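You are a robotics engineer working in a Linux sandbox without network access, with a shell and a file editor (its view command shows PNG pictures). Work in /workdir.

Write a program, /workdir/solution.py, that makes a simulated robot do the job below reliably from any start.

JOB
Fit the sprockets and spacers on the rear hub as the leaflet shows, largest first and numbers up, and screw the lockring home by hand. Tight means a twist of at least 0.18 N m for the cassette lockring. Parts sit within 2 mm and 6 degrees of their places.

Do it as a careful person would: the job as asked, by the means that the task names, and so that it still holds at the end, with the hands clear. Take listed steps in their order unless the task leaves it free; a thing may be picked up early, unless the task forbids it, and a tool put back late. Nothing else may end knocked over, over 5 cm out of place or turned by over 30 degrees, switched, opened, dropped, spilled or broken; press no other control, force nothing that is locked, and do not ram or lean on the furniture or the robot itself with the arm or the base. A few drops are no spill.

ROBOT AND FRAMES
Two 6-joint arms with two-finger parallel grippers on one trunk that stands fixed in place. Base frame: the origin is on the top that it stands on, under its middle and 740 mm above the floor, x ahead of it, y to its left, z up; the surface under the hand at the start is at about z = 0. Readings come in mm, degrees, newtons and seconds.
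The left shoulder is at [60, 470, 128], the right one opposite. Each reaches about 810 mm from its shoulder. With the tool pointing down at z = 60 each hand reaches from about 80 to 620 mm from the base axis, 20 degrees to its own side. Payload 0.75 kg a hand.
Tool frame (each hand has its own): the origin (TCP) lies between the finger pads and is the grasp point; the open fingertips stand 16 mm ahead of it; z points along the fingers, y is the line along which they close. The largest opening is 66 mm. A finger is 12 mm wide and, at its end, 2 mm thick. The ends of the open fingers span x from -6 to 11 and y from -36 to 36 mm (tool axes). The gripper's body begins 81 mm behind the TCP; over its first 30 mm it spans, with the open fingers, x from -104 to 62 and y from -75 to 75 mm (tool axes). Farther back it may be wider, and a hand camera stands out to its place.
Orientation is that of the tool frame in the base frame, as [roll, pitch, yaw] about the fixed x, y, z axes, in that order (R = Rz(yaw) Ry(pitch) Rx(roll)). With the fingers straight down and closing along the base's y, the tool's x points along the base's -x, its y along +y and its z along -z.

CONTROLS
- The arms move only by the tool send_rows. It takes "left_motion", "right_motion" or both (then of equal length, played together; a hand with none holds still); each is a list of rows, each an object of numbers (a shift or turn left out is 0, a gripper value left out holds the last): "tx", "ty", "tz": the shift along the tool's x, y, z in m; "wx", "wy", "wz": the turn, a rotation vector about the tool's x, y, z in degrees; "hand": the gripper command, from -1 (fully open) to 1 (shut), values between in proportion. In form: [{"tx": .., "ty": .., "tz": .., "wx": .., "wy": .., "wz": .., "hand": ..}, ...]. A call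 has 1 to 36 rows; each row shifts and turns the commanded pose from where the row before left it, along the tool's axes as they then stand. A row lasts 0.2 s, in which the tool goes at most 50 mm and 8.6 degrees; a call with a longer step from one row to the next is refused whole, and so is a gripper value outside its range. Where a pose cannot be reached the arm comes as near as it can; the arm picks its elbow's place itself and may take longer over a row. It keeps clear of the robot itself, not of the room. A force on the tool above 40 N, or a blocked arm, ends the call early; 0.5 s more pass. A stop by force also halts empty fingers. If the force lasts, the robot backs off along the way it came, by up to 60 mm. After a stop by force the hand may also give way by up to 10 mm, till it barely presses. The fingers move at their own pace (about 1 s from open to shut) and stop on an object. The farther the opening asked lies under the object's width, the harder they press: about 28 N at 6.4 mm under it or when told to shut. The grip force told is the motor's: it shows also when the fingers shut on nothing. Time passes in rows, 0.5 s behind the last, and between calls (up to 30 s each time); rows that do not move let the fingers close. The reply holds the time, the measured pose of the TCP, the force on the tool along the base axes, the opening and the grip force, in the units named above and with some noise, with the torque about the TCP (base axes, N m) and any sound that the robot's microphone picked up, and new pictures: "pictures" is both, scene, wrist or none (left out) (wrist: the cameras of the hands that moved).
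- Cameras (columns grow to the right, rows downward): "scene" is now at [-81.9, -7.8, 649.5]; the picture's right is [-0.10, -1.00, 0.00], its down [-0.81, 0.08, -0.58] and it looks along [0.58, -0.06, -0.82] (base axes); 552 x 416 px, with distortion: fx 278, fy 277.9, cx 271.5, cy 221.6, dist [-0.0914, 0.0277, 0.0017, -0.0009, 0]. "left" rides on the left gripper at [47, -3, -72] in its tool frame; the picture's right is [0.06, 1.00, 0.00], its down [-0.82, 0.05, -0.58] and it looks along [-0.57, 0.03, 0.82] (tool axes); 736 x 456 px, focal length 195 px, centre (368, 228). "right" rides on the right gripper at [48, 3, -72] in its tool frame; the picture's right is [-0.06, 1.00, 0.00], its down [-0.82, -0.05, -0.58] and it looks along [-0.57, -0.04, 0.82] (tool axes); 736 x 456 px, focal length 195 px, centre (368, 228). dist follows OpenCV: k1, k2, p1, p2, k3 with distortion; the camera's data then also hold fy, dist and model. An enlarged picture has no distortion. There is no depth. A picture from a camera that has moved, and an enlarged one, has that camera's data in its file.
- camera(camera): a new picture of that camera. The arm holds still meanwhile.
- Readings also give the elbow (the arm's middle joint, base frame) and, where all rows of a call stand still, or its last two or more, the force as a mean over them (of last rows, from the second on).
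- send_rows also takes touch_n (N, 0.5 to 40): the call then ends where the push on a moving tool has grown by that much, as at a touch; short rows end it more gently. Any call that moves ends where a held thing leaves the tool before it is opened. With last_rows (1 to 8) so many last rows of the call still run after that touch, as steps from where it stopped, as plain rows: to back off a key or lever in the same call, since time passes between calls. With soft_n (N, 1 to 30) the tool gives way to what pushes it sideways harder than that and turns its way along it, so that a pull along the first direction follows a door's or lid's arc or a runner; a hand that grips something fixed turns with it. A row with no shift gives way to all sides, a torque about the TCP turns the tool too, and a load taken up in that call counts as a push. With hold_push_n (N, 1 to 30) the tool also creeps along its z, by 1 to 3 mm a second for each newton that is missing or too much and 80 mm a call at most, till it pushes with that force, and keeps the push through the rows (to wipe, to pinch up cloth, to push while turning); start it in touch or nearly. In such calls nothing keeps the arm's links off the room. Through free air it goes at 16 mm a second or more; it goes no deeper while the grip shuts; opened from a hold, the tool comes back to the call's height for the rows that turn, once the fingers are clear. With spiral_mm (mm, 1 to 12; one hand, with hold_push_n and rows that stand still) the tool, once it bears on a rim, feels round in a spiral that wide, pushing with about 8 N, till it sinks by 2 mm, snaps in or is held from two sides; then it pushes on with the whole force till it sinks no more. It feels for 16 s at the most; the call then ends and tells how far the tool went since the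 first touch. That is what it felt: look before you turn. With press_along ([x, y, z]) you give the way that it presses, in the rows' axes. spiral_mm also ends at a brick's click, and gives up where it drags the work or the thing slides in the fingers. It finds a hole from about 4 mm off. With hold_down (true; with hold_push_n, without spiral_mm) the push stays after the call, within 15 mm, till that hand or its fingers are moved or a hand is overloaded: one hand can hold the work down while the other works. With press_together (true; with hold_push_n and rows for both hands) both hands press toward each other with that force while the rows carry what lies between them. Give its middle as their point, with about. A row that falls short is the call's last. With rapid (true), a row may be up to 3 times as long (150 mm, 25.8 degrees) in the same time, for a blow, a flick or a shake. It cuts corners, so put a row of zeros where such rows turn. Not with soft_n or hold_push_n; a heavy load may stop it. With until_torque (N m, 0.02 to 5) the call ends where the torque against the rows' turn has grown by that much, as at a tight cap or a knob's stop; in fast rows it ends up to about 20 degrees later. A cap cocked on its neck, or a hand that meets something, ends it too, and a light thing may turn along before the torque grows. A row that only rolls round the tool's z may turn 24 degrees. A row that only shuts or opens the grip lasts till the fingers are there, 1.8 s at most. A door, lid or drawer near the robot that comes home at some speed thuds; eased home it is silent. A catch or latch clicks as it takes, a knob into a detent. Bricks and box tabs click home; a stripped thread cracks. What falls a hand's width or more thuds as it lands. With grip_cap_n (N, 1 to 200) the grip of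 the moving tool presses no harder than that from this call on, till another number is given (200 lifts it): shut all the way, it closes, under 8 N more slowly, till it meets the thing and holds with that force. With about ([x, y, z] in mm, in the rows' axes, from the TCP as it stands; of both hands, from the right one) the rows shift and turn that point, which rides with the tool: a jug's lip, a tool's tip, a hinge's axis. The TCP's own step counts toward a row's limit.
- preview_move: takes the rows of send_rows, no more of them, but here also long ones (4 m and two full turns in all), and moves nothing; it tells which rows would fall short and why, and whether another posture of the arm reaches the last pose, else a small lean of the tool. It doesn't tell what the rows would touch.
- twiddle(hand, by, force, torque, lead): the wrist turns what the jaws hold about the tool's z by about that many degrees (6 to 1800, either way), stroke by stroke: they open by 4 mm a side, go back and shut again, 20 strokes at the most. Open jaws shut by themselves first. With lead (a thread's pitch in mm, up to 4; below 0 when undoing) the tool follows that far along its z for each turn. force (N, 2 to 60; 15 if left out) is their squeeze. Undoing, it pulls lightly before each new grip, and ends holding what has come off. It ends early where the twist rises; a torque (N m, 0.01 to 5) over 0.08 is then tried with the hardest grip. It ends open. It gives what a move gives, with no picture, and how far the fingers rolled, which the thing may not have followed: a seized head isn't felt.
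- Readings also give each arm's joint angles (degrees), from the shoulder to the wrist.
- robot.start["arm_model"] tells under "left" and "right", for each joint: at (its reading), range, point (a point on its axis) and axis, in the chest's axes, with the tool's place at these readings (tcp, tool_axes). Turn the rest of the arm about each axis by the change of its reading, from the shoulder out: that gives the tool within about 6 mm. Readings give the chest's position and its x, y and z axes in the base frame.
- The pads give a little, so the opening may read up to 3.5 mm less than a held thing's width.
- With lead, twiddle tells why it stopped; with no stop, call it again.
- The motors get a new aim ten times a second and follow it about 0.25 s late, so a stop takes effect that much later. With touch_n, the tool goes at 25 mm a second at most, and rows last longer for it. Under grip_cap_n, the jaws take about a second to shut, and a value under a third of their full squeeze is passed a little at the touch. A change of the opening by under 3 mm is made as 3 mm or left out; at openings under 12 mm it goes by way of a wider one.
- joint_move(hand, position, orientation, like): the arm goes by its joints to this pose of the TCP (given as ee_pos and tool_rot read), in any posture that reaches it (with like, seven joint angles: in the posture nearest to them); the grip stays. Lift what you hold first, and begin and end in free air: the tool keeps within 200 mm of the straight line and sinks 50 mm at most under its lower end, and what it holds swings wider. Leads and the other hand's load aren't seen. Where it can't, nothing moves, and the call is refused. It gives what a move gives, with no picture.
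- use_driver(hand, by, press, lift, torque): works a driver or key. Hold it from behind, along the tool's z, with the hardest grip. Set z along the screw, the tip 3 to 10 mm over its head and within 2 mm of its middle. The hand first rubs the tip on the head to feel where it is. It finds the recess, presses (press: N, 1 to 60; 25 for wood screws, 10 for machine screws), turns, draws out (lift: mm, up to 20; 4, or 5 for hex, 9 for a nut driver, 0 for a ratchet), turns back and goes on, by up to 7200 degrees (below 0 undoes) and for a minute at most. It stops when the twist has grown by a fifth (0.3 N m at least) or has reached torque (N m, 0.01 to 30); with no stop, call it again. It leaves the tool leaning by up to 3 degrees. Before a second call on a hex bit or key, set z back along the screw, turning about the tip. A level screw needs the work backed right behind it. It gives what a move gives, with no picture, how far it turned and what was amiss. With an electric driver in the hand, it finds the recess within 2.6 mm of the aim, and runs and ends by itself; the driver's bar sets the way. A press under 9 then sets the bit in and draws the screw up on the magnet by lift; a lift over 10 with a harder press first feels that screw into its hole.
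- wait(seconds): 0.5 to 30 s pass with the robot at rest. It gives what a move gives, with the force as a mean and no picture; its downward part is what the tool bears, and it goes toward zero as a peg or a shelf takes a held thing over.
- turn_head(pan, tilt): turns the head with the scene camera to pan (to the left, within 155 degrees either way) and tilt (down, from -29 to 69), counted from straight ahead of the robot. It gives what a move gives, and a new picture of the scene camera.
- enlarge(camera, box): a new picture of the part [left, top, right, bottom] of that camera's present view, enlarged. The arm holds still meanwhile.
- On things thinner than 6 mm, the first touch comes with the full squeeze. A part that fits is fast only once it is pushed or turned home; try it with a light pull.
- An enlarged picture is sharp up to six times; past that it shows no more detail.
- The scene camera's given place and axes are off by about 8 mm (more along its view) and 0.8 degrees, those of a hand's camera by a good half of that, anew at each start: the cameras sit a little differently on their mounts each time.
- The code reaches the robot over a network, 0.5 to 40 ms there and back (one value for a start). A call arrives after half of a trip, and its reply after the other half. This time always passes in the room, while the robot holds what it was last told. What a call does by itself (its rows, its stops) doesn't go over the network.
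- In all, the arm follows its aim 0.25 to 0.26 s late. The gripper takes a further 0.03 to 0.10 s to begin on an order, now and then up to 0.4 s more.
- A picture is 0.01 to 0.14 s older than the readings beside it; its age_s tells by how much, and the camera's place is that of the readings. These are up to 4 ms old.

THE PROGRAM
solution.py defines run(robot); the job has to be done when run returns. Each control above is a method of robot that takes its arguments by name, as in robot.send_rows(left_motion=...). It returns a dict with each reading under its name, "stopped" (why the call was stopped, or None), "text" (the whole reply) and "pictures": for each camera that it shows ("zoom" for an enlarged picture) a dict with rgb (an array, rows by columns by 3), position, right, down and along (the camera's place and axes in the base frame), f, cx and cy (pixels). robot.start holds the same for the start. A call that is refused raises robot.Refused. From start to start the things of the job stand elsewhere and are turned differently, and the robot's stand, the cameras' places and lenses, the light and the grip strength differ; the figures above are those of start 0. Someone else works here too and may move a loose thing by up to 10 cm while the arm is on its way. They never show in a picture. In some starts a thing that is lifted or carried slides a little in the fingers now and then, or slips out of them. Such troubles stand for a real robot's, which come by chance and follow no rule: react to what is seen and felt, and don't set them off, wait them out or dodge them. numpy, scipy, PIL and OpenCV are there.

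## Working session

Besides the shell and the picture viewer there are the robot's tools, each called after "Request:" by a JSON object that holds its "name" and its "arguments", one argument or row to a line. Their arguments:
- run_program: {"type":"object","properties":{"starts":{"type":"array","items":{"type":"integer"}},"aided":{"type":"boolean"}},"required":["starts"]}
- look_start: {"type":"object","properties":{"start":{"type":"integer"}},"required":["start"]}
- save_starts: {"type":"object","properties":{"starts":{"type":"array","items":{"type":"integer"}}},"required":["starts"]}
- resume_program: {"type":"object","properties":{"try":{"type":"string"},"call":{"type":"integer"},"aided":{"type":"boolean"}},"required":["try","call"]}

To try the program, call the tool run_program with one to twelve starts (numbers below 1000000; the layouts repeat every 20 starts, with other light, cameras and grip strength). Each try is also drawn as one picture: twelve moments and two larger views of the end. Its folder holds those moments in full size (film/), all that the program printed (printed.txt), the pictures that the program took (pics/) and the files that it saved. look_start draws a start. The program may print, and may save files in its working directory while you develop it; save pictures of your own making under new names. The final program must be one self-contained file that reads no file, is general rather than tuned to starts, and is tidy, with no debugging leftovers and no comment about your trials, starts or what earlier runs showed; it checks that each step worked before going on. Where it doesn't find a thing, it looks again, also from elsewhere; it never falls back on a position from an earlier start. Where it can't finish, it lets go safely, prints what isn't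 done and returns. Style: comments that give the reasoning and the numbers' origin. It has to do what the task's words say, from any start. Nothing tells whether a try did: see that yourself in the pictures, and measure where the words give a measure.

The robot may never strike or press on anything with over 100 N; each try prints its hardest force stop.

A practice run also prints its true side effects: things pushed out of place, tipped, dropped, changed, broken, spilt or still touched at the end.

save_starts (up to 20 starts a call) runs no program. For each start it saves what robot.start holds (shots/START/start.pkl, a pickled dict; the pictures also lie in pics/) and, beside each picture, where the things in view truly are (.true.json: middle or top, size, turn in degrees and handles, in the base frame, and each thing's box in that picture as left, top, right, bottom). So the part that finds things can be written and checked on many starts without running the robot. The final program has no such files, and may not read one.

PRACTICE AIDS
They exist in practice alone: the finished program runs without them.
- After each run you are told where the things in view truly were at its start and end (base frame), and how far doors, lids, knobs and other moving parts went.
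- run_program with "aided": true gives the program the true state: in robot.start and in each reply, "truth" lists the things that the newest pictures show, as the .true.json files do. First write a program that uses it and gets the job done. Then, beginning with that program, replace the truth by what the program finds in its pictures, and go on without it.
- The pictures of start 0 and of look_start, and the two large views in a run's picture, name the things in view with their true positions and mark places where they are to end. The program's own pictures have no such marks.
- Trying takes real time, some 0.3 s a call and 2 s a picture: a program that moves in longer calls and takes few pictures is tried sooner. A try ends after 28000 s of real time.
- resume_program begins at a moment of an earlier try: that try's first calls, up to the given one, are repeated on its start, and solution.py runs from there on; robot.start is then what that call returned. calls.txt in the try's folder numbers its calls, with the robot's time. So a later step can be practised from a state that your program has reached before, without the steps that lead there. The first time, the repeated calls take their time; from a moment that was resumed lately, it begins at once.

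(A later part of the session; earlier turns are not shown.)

```bash
cd /workdir && ls runs | tail -20; for r in runs/04[0-3]_*; do echo == $r; cut -c1-150 $r/lines.txt | head -60; done
```

```text
035_start35
036_start23
036_start26
037_start20
037_start23
037_start26
038_start41
038_start46
039_start22
039_start23
039_start24
039_start26
039_start29
039_start35
039_start41
039_start48
040_start48
041_start48
042_start48
043_start48
== runs/040_start48
  1  hub      [30.73 1.58 153.00 | -0.0 0.0 -0.0] sh 0.60
  1  ring     [30.86 1.64 147.29 | -0.2 0.7 -0.0] sh 0.81
  6 [('sprocket', [271.0, 72.0, 128.0], -90.0, 0, [122.0, 134.0]), ('spacer r', [271.0, 72.0, 135.0], -111.0, 0, [134.0, 137.0]), ('seventee', [270.0,
  7   back [('casset', [271.0, 72.0, 155.0], 96.0, 0, [147.0, 162.0])] [-0.19, -0.06, -0.02]
  8   back [('casset', [271.0, 72.0, 155.0], 100.0, 0, [148.0, 162.0])] [-0.13, -0.03, -0.07]
  9   back [('casset', [271.0, 71.0, 155.0], 117.0, 0, [148.0, 162.0])] [-0.11, -0.01, -0.05]
 10   turned [('casset', [271.0, 71.0, 155.0], 93.0, 0, [147.0, 162.0])] [-0.21, -0.03, -0.15]
 11   tight [('casset', [271.0, 71.0, 155.0], 93.0, 0, [147.0, 162.0])] [0.11, 0.0, 0.28]
 12   tight [('casset', [271.0, 71.0, 155.0], 93.0, 0, [147.0, 162.0])] [-0.04, -0.02, 0.28]
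 13   tight [('casset', [271.0, 71.0, 155.0], 93.0, 0, [147.0, 162.0])] [-0.04, -0.05, 0.2]
 14   back [('casset', [271.0, 71.0, 155.0], 95.0, 0, [147.0, 162.0])] [-0.27, 0.14, -0.03]
 15   back [('casset', [271.0, 71.0, 155.0], 99.0, 0, [148.0, 162.0])] [-0.27, 0.08, -0.06]
 16   back [('casset', [271.0, 71.0, 155.0], 151.0, 0, [148.0, 162.0])] [0.11, -0.01, -0.06]
 17   turned [('casset', [271.0, 71.0, 155.0], 93.0, 0, [147.0, 162.0])] [-0.21, 0.04, -0.12]
 18   tight [('casset', [271.0, 71.0, 155.0], 93.0, 0, [147.0, 162.0])] [-0.04, -0.08, 0.32]
 19   tight [('casset', [271.0, 71.0, 155.0], 93.0, 0, [147.0, 162.0])] [0.08, -0.11, 0.39]
 20   tight [('casset', [271.0, 71.0, 155.0], 93.0, 0, [147.0, 162.0])] [0.22, 0.1, 0.49]
 20 DONE
== runs/041_start48
  1  hub      [30.73 1.58 153.00 | -0.0 0.0 -0.0] sh 0.59
  1  ring     [30.87 1.64 147.28 | -0.2 0.7 -0.0] sh 0.82
  9 down [('casset', [271.0, 71.0, 155.0], 87.0, 0, [147.0, 162.0])] [-0.08, -0.11, 0.13] [-3.4  6.6  4.9] 37.8
  9 DONE
== runs/042_start48
  1  hub      [30.73 1.58 153.00 | -0.0 0.0 -0.0] sh 0.59
  1  ring     [30.87 1.64 147.28 | -0.2 0.7 -0.0] sh 0.82
 10 none [('casset', [271.0, 72.0, 155.0], 93.0, 0, [147.0, 162.0])] [0.18, -0.01, 0.35] [ 2.1 -6.1  3.3] 37.8
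 11     [('casset', [271.0, 72.0, 155.0], 96.0, 0, [148.0, 162.0])]
 14 up [('casset', [271.0, 72.0, 155.0], 89.0, 0, [148.0, 162.0])] [-0.15, -0.16, 0.11] [ -1.1   1.6 -13.3] 37.8
 15     [('casset', [271.0, 72.0, 155.0], 96.0, 0, [147.0, 162.0])]
 18 none [('casset', [271.0, 72.0, 155.0], 89.0, 0, [147.0, 162.0])] [-0.21, 0.02, 0.1] [ 0.6 -1.1  0.5] 37.8
 19     [('casset', [271.0, 72.0, 155.0], 96.0, 0, [147.0, 162.0])]
 22 down [('casset', [271.0, 72.0, 155.0], 89.0, 0, [147.0, 162.0])] [0.17, 0.01, 0.15] [-1.6  1.7  9.8] 37.8
 23     [('casset', [271.0, 72.0, 155.0], 95.0, 0, [147.0, 162.0])]
 26 none [('casset', [271.0, 72.0, 155.0], 89.0, 0, [147.0, 162.0])] [0.17, 0.01, 0.13] [ 1.8 -3.3  0.8] 37.8
 27     [('casset', [271.0, 72.0, 155.0], 95.0, 0, [147.0, 162.0])]
 30 down [('casset', [271.0, 72.0, 155.0], 89.0, 0, [147.0, 162.0])] [-0.04, -0.05, 0.09] [-3.   6.3 11.5] 37.8
 31     [('casset', [271.0, 72.0, 155.0], 95.0, 0, [147.0, 162.0])]
 34 none [('casset', [271.0, 72.0, 155.0], 89.0, 0, [147.0, 162.0])] [-0.11, -0.24, 0.1] [-1.   1.4 -9.7] 37.8
 35     [('casset', [271.0, 72.0, 155.0], 95.0, 0, [148.0, 162.0])]
 38 a+ [('casset', [271.0, 72.0, 155.0], 88.0, 0, [147.0, 162.0])] [0.04, 0.11, 0.11] [-1.   2.1  0.7] 37.8
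 39     [('casset', [271.0, 72.0, 155.0], 94.0, 0, [147.0, 162.0])]
 42 a- [('casset', [271.0, 72.0, 155.0], 96.0, 0, [148.0, 162.0])] [-0.05, -0.1, 0.08] [ 0.4 -1.4 -6. ] 37.8
 43     [('casset', [271.0, 72.0, 155.0], 102.0, 0, [148.0, 162.0])]
 46 b+ [('casset', [271.0, 72.0, 155.0], 95.0, 0, [148.0, 162.0])] [-0.04, -0.2, 0.07] [-2.2  3.7 -9.6] 37.5
 47     [('casset', [271.0, 72.0, 155.0], 101.0, 0, [148.0, 162.0])]
 50 b- [('casset', [271.0, 71.0, 155.0], 95.0, 0, [147.0, 162.0])] [-0.13, 0.25, 0.06] [ 2.  -3.5 -3.4] 37.5
 51     [('casset', [271.0, 71.0, 155.0], 101.0, 0, [148.0, 162.0])]
 51 DONE
== runs/043_start48
  1  hub      [30.73 1.58 153.00 | -0.0 0.0 -0.0] sh 0.59
  1  ring     [30.87 1.64 147.28 | -0.2 0.7 -0.0] sh 0.82
  8 back 63.5 0.5 112.0 [0.28, 0.04, -0.05] [ 0.7 -3.   6.6] 37.8
  9 down 63.4 0.1 113.0 [0.23, 0.22, -0.03] [ 0.6  0.  14.2] 37.8
 10 turned 60.1 0.0 111.0 [0.1, 0.1, -0.23] [-0.6  1.  -0.6] 37.8
 11  tight 59.6 -3.5 111.0 [0.04, -0.01, 0.26] [-0.1 -1.   1.5] 37.8
 12  tight 56.1 -4.1 108.0 [0.0, -0.11, 0.31] [-2.5  3.  -0.7] 37.8
 13  tight 51.0 -3.0 105.0 [-0.05, -0.12, 0.2] [-1.4  0.8 -0.6] 37.8
 14  tight 48.7 -4.7 104.0 [0.14, 0.13, 0.42] [-1.3 -1.7  3.8] 37.8
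 15  undo 48.7 -2.7 104.0 [-0.02, -0.06, 0.2] [-2.   1.5 -0.8] 37.8
 16  undo 48.7 -0.7 104.0 [0.03, 0.09, -0.12] [-0.9  0.3  0.9] 37.8
 17  undo 50.5 -0.5 104.0 [0.29, 0.15, -0.17] [ 1.2 -1.8  4.8] 37.8
 18  undo 52.3 -0.2 104.0 [0.24, 0.17, -0.22] [ 1.3 -0.3  3.4] 37.8
 19  undo 53.0 1.1 104.0 [0.41, 0.03, -0.39] [ 1.9 -2.7  2.7] 37.8
 20 turned 50.8 0.0 104.0 [0.06, 0.19, -0.25] [ 0.8 -0.3  1.2] 37.8
 21  tight 50.4 -3.6 104.0 [-0.14, -0.12, 0.33] [-3.1  4.3 -4.3] 37.8
 22  tight 45.0 -2.2 99.0 [-0.19, -0.04, 0.08] [-2.7  3.8 -1.5] 37.8
 23  tight 41.0 -2.2 95.0 [-0.22, -0.04, 0.07] [-3.3  5.  -4.1] 37.8
 24  tight 36.8 -2.0 91.0 [-0.11, -0.09, 0.12] [-2.5  4.  -3.5] 37.8
 25  tight 32.9 -2.1 87.0 [0.25, 0.03, 0.09] [ 0.2 -2.   2.9] 37.8
 26  tight 29.2 -2.4 84.0 [-0.07, -0.21, 0.12] [-2.7  4.3 -4.8] 37.8
 27  undo 29.3 -0.5 84.0 [0.25, 0.05, -0.13] [ 1.6 -0.5  0.5] 37.8
 28  undo 31.1 -0.3 85.0 [0.23, 0.12, -0.14] [-0.7 -0.5  3.8] 37.8
 29  undo 33.2 -0.4 87.0 [0.09, 0.2, -0.1] [-0.4  0.3  3. ] 37.8
 30  undo 35.3 -0.5 89.0 [0.04, 0.13, -0.13] [-0.2  0.2  0.3] 37.8
 31  undo 37.4 -0.6 91.0 [0.12, 0.21, -0.08] [ 1.9 -2.7  3.7] 37.8
 32 turned 17.5 0.0 71.0 [-0.14, 0.11, -0.21] [1.2 1.2 3.7] 37.8
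 33  tight 16.9 -3.4 71.0 [0.04, -0.03, 0.36] [ 0.8 -1.4 -1. ] 37.8
 34 relax 17.0 -0.2 71.0 [-0.24, 0.07, -0.16] [ 0.2  1.6 -1.6] 37.8
 35 undo until 37.3 -0.4 89.0 [-0.32, 0.08, -0.11] [-1.5  3.8 -2.2] 37.8
 36 rest 37.4 -0.6 89.0 [-0.34, 0.07, -0.09] [-0.9  4.  -1.4] 37.8
 36 DONE
```

```bash
cd /workdir && cat dev/stat.py dev/att.py dev/dump.py; python3 dev/stat.py 039 | cut -c1-170 | head -80
```

```text
import sys,glob,re
for d in sorted(sum([glob.glob(f'/workdir/runs/{r}*') for r in sys.argv[1:]],[])):
    T=open(d+'/lines.txt').read(); out=[]
    for b in T.split('== ')[1:]:
        name=b.split()[0]; mv=[[float(x) for x in m.split()] for m in re.findall(r'moved \[([^\]]*)\]',b.split(' grip: ')[-1])]
        n=b.count(' attempt ')+b.count(' down '); z=re.findall(r' on +\[\S+ \S+ (\S+)',b); g=b.count(' grip: ')
        sl=max([max(map(abs,m[:3])) for m in mv[:2]] or [0])
        out.append('%s:%s%d(%s)%s%s'%(name[:2],'g%d,'%g if g>1 else '',n,z[-1][:4] if z else b.count(' turned '),'!%.1f'%sl if sl>.9 else '','T'*b.count('TROUBLE')))
    print(d[14:],' '.join(out),T.strip().split('\n')[-1][4:70])
import sys,glob,re
for d in sorted(sum([glob.glob(f'/workdir/runs/{r}*') for r in sys.argv[2:]],[])):
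    T=open(d+'/lines.txt').read()
    for b in T.split('== ')[1:]:
        name=b.split('\n')[0].split('TRUE')[0].strip()
        if not re.search(sys.argv[1],name): continue
        for a in b.split(' attempt ')[1:]:
            P=re.findall(r'press +\[(\S+) (\S+) (\S+) \| (\S+) (\S+) (\S+)\]',a)
            print(d[14:].replace('start',''),name[:3],' | '.join('%.1f %.1f %.1f'%tuple(map(float,p[:3])) for p in P),'ON' if ' on [' in a else 'cocked' if 'cocked' in a else '--')
exec(open('/workdir/dev/rl.py').read())
run,a,b=sys.argv[1],int(sys.argv[2]),int(sys.argv[3])
L,N,rb=load(run); prev={}
B=[np.array(t['centre'])*[1,1,0] for nm,k,r in L[:1] for t in r.get('truth') or [] if 'board' in t['name']]; B=B[0] if B else 0
for i in range(a,min(b,len(L))):
    nm,k,r=L[i]
    if nm!='send_rows': print(i,nm); continue
    side=[x for x in k if 'motion' in x][0].split('_')[0]
    R=Rotation.from_euler('xyz',r[side+'_tool_rot'],degrees=True).as_matrix()
    rows=k[side+'_motion']; s=R@np.array([sum(x.get(c,0) for x in rows) for c in ('tx','ty','tz')])*1000
    p=np.array(r[side+'_ee_pos'])+16*R[:,2]-B
    print(i,side[0],len(rows),'cmd',s.round(1),'at',p.round(1),r[side+'_tool_rot'],r[side+'_opening'],r[side+'_force'],(r['stopped'] or '')[-60:], [l for l in r['text'].split('\n') if 'sound' in l or 'heard' in l] or '')
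039_start22 sp:1(-4.4)!1.2 fi:1(-7.2) 17:1(-5.2) se:1(-7.0)!2.9 15:1(-5.8) th:1(-3.2) 13:1(-2.7) co:1(-1.9) lo:1(9) DONE
039_start23 sp:1(-3.6) fi:1(-8.3) 17:2(-7.7) se:1(-7.2) 15:1(-8.1) th:1(-3.2) 13:2(-3.8) co:2(-2.0) lo:g4,1(9)TTT DONE
039_start24 sp:1(-5.6) fi:1(-7.8)!1.0 17:1(-6.6) FAILED the 17-tooth sprocket is not found
039_start26 sp:1(-3.6) fi:1(-7.8) 17:1(-2.5)!2.3 se:1(-8.4) 15:1(-2.7)TT FAILED the 15-tooth sprocket is not found
039_start29 sp:1(-4.9) fi:1(-7.1) 17:1(-4.1) se:1(-7.7) 15:1(-6.4) th:1(-2.6) 13:1(-4.4) co:1(-3.5) lo:1(9)!1.0 DONE
039_start35 sp:1(-2.7)!2.6 fi:1(-8.1) 17:1(-2.8)!1.8 se:1(-5.8) 15:1(-8.2) th:1(-2.9)!1.6 13:1(-3.3)!4.1 co:2(-2.4) lo:g6,1(1)TTTTTTTTTTTTTTTTTTTTTTTTTTTTTTTTTTTT FAILED 
039_start41 sp:1(-4.6) fi:1(-7.3) 17:1(-5.4) se:1(-7.1) 15:1(-7.9) th:1(-3.5) 13:1(-3.6) co:g2,1(-3.0)T lo:1(9) DONE
039_start48 sp:1(-5.4)!1.3 fi:1(-7.1)!5.5 17:1(-4.8) se:1(-7.7) 15:1(-6.1) th:1(-2.3) 13:1(-2.9) co:g2,6(-2.3)T lo:1(10)T DONE
```

```bash
cd /workdir && for r in runs/0[23]*; do n=$(grep -c ' tight ' $r/lines.txt 2>/dev/null); if [ "${n:-0}" -gt 0 ]; then echo "== $r"; grep -E ' tight | turned |-- lockring' $r/lines.txt | tail -40 | awk '{ if ($2=="tight") printf "%s:%s ", $3, $6; else if ($2=="turned") printf "\n  T%s ", $3; else printf "%s ", $8 }' | tr -d ']' | tail -4; echo; fi; done
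```

```text
== runs/028_start10
[-0.13:| [-0.04:| [-0.25:| [-0.36:| [-0.19:| [-0.04:| [0.14:| [0.17:| [0.31:| [0.11:| [0.43:| [0.48:| [0.62:| [0.71:| 
== runs/028_start5
[-0.11:| [-0.09:| [-0.46:| [-0.75:| [-0.65:| [-0.58:| [-0.24:| [-0.11:| [0.04:| [0.14:| [0.28:| [0.34:| [0.43:| [0.48:| 
== runs/029_start5
[-0.74:| [-0.71:| [-0.64:| [-0.61:| [-0.49:| [-0.51:| [-0.40:| [-0.34:| [-0.22:| [-0.21:| [-0.08:| [-0.28:| [-0.30:| [-0.83:| 
== runs/033_start20
  T[-1.68 
  T[-2.27 
  T[0.84 
  T[0.06 [0.01:| [0.01:| [-0.35:| [0.20:| [0.14:| 
== runs/033_start21
  T[-2.67 
  T[-2.52 
  T[-1.92 
  T[-0.75 [-0.79:| [-0.80:| [-0.76:| [-0.87:| 
== runs/033_start27
  T[0.06 
  T[-0.18 
  T[0.52 
  T[0.15 [0.18:| [0.29:| [0.13:| [0.37:| [0.37:| [-0.04:| [-0.58:| 
== runs/035_start30
  T-160 
  T-160 
  T-158 
  T-9 -10:0.24 -14:0.3 -18:0.3 -22:0.33 -25:0.36 -29:0.4 
== runs/039_start22
  T-160 
  T-160 
  T-159 
  T-9 -9:0.23 -13:0.29 -17:0.3 -21:0.35 -25:0.4 
== runs/039_start23
  T-160 
  T-160 
  T-159 
  T-7 -8:0.25 -12:0.28 -16:0.3 -20:0.3 -24:0.35 -27:0.38 -31:0.41 
== runs/039_start29
  T-159 
  T-159 
  T-159 
  T-21 -23:0.22 -26:0.25 -30:0.31 -34:0.35 -37:0.45 
== runs/039_start41
  T-160 
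  T-160 
  T-158 
  T-7 -8:0.25 -12:0.28 -16:0.34 -20:0.37 -24:0.27 -29:0.22 -32:0.35 -35:0.39 -39:0.4 
== runs/039_start48
  T-160 
  T-147 -150:0.24 -153:0.31 -158:0.26 
  T-3 -3:0.3 -7:0.31 -12:0.16 -15:0.28 -19:0.33 -23:0.36 -27:0.31 -31:0.36 -36:0.26 -39:0.29 -44:0.17 -49:0.02 -52:0.1 -57:-0.02 -62:-0.07 
  T-21 -22:0.23 -26:0.23 -30:0.23 -34:0.3 -38:0.31 -42:0.34 
```

```bash
cd /workdir && grep -n -A60 '== lockring' runs/039_start48/lines.txt | cut -c1-140 | tail -45; grep -A200 '== lockring' runs/039_start35/lines.txt | cut -c1-150 | head -70
```

```text
(no output)
```

```bash
cd /workdir && grep -A200 -E '==  ?lockring' runs/039_start48/lines.txt | cut -c1-130 | tail -52; grep -A200 -E '==  ?lockring' runs/039_start35/lines.txt | cut -c1-150 | head -60
```

```text
411  ring     [31.17 1.60 148.58 | -0.0 0.4 -0.0] sh 0.78
415   grip  [ 31.38   1.75 158.04] 37.8
416   turned  -160 [ 0.4 -0.3  3.3] [-0.04, 0.02, 0.05] 37.8
420 --  lockring TRUE (31 0 155 y127 t0)
421  hub      [31.25 1.79 153.00 | 0.0 0.0 -0.1] sh 0.41
421  ring     [31.16 1.73 148.11 | 0.0 0.6 0.0] sh 0.79
424   grip  [ 30.68   1.56 156.92] 37.8
425   turned  -160 [ 1.4 -3.   0. ] [-0.03, -0.06, 0.05] 37.8
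429 --  lockring TRUE (30 1 155 y-33 t0)
430  hub      [30.77 1.76 153.00 | -0.0 -0.0 -0.2] sh 0.57
430  ring     [30.84 1.84 147.76 | -0.0 0.8 -0.0] sh 0.88
433   grip  [ 31.41   1.82 157.06] 37.8
434   turned  -147 [ 1.1 -1.6  1.6] [-0.06, 0.14, -0.04] 37.8
435   tight  -150 [-0.01, -0.01, 0.24] 37.8
436   tight  -153 [0.16, 0.05, 0.31] 37.8
437   tight  -158 [0.09, 0.03, 0.26] 37.5
441 --  lockring TRUE (31 1 155 y183 t0)
442  hub      [30.70 1.64 153.00 | -0.0 0.0 -0.1] sh 0.54
442  ring     [30.82 1.71 147.34 | 0.0 0.5 -0.0] sh 0.81
445   grip  [ 30.76   1.82 157.44] 37.8
446   turned  -3 [ 0.5 -0.2  0.4] [-0.1, 0.03, -0.24] 37.8
447   tight  -3 [0.04, -0.01, 0.3] 37.8
448   tight  -7 [0.13, -0.01, 0.31] 37.5
449   tight  -12 [0.02, 0.03, 0.16] 37.8
450   tight  -15 [0.07, 0.01, 0.28] 37.8
451   tight  -19 [-0.03, -0.08, 0.33] 37.8
452   tight  -23 [0.06, 0.13, 0.36] 37.8
453   tight  -27 [0.22, 0.1, 0.31] 37.5
454   tight  -31 [0.19, 0.08, 0.36] 37.5
455   tight  -36 [0.36, 0.04, 0.26] 36.7
456   tight  -39 [0.18, 0.01, 0.29] 36.4
457   tight  -44 [0.12, -0.03, 0.17] 35.0
458   tight  -49 [0.16, -0.02, 0.02] 33.6
459   tight  -52 [0.17, -0.05, 0.1] 32.8
460   tight  -57 [0.27, 0.05, -0.02] 31.1
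461   tight  -62 [0.35, -0.05, -0.07] 21.6
462 TROUBLE the hand was stopped while tightening
465 --  lockring TRUE (31 -1 155 y184 t0)
468  hub      [31.47 -0.22 153.00 | -0.0 0.0 -0.0] sh 0.70
468  SEATED   [31.52 -0.16 147.16 | -0.2 1.1 0.0] sh 0.81 147
471   grip  [ 31.92  -0.65 156.49] 37.8
472   turned  -21 [-0.3  1.1 -1. ] [-0.18, 0.0, -0.18] 37.8
473   tight  -22 [0.13, 0.03, 0.23] 37.8
474   tight  -26 [0.06, 0.02, 0.23] 37.8
475   tight  -30 [0.06, -0.03, 0.23] 37.8
476   tight  -34 [0.2, 0.03, 0.3] 37.8
477   tight  -38 [-0.13, -0.11, 0.31] 37.8
478   tight  -42 [0.03, -0.03, 0.34] 37.8
482 --  lockring TRUE (31 -1 155 y147 t0)
483  hub      [31.72 -0.55 153.00 | 0.0 0.0 -0.0] sh 0.46
483  ring     [31.78 -0.32 147.24 | 0.1 0.7 -0.0] sh 0.86
486 DONE
272 ==  lockring TRUE (-82 0 37 y0 t0)
277  located  [-81.66 0.55 29.98 | -0.1 0.0 -0.0] sh 0.84
287  held     [-81.52 0.29 29.88 | -0.3 -0.2 -0.0] sh 0.93 moved [ 0.14 -0.26 -0.12 -0.3  -0.15  0.  ] 37.6
287    grip: depth -1.5 tilt 0.3 37.6
290  held     [-82.32 4.13 170.10 | 1.0 0.8 -1.4] sh 0.88 moved [-0.53  0.29  0.05  0.45  0.01  0.05] 37.6
290 TROUBLE the left arm cannot reach that far
291  held     [-82.33 4.14 170.10 | 1.2 0.9 -1.5] sh 0.88 moved [-0.01  0.01  0.    0.12  0.07 -0.  ] 37.6
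291   free: the lockring cannot be brought back
292  held     [-82.30 4.03 170.28 | 1.2 1.0 -1.2] sh 0.89 moved [ 0.03 -0.11  0.18  0.3   0.16  0.  ] 37.6
292   free: the lockring cannot be brought back
295 --  lockring TRUE (-82 4 37 y-3 t0)
298  located  [-82.00 4.14 29.71 | -0.1 0.1 0.0] sh 0.82
303  held     [-81.49 3.86 30.14 | -0.2 -0.4 0.0] sh 0.92 moved [ 0.51 -0.28  0.14 -0.24 -0.41  0.  ] 37.6
303    grip: depth 0.1 tilt 0.1 37.6
306  held     [-82.89 5.41 172.29 | 0.5 -0.4 -9.6] sh 0.88 moved [-0.25 -0.2  -0.14  0.56 -0.22 -9.34] 37.6
306 TROUBLE the left arm cannot reach that far
307  held     [-82.84 5.41 172.44 | 0.6 -0.3 -0.2] sh 0.80 moved [ 0.05  0.    0.15  0.07  0.08 -0.  ] 37.6
307   free: the lockring cannot be brought back
308  held     [-82.78 5.32 172.48 | 0.7 -0.4 0.1] sh 0.82 moved [ 0.06 -0.09  0.04  0.61 -0.38 -0.  ] 37.6
308   free: the lockring cannot be brought back
311 --  lockring TRUE (-83 6 37 y-3 t0)
314  located  [-82.17 4.45 30.02 | 0.0 0.0 -0.0] sh 0.18
314  anyhow   [-82.78 6.08 29.88 | -0.6 0.3 -0.0] sh 0.85 TRUE (-83 6 37 y-3 t0)
321  held     [-82.38 6.16 29.97 | -0.0 -0.2 -0.0] sh 0.86 moved [ 0.4   0.08  0.09  0.59 -0.45  0.  ] 37.6
321    grip: depth 0.0 tilt 0.8 37.6
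324  held     [-83.72 9.06 171.34 | 1.0 0.0 5.7] sh 0.84 moved [-0.61  0.1  -0.16  0.76  0.07  5.54] 37.6
324 TROUBLE the left arm cannot reach that far
325  held     [-83.62 9.02 171.27 | 0.9 -0.3 0.1] sh 0.80 moved [ 0.1  -0.04 -0.07 -0.16 -0.33 -0.  ] 37.6
325   free: the lockring cannot be brought back
326  held     [-83.47 8.92 171.49 | 0.9 -0.3 -0.7] sh 0.84 moved [ 0.15 -0.1   0.22  1.26 -0.71 -0.67] 37.6
326   free: the lockring cannot be brought back
329 --  lockring TRUE (-83 9 37 y-1 t0)
332  located  [-82.08 -0.84 29.86 | -0.0 0.0 -0.0] sh 0.10
332  anyhow   [-83.13 8.49 29.91 | -0.3 0.1 0.0] sh 0.84 TRUE (-83 9 37 y-1 t0)
332   stray grip left [-6.33 0.00 23.74 | 0.0 162.0 180.0] heading 45 merit 0.7
336  anyhow   [-82.67 9.04 30.03 | 2.0 -2.7 -0.1] sh 0.83 TRUE (-83 9 37 y-1 t0)
339   taken 37.6 [-0.6 -1.3  5.6] [0.11 0.03 0.27 | -0.0 0.3 -0.0]
341  held     [-84.26 8.95 49.88 | 0.5 -3.2 -0.1] sh 0.80 moved [ 0.02 -0.19 -0.04 -1.83 -0.99  0.  ] 37.6
345  held     [-81.29 1.41 57.49 | 2.6 2.6 -48.6] sh 0.92 moved [-0.96  0.08  0.05 -0.21  3.87  4.8 ] 37.6
347   put back [0.88 -0.52 0.07 | 0.1 -0.0 -0.3]
350 --  lockring TRUE (-81 -1 37 y-54 t0)
355  located  [-78.00 4.00 30.00 | 0.0 0.0 0.0] sh 0.00
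355  anyhow   [-68.77 -8.73 28.74 | 3.1 2.8 -0.0] sh 0.01 TRUE (-39 -55 37 y-53 t0)
359    change [-37. -52.] 137
359    change [-13. 158.] 91
359    change [  5. 128.] 71
359    change [  41. -181.] 65
364  anyhow   [-39.44 -54.20 31.01 | 3.8 0.4 7.2] sh 0.73 TRUE (-39 -55 37 y-53 t0)
364   stray grip right [-0.05 0.00 25.78 | 0.0 162.0 0.0] heading 15 merit 0.7
370  anyhow   [-38.45 -54.97 29.92 | 0.8 -0.6 6.6] sh 0.72 TRUE (-39 -55 37 y-53 t0)
375   taken 37.6 [-0.8 -1.   4.4] [-0.52 -0.41 -0.42 | -0.0 -0.2 0.0]
377  held     [-39.19 -56.88 49.05 | 0.6 -1.6 6.7] sh 0.71 moved [ 1.27 -0.7  -0.66 -0.06 -1.56 -0.  ] 37.6
381  held     [-82.23 -1.21 56.44 | 0.3 0.0 -16.3] sh 0.68 moved [-0.15 -0.27  0.15  0.16  0.12  0.  ] 37.6
383   put back [0.43 0.84 0.46 | -0.1 -0.1 -0.0]
386 --  lockring TRUE (-82 1 37 y-75 t0)
393  located  [-81.95 0.84 29.70 | -0.1 0.1 -0.0] sh 0.83
400  held     [-82.45 2.44 30.13 | 0.0 0.0 -0.0] sh 0.84 moved [-0.5   1.6   0.13  0.03  0.04  0.  ] 37.6
400    grip: depth -0.3 tilt 0.3 37.6
403  held     [-85.94 4.56 169.26 | 1.3 0.3 -5.4] sh 0.84 moved [-0.35  0.24 -0.07  0.57 -0.36 -4.4 ] 37.6
403 TROUBLE the left arm cannot reach that far
```

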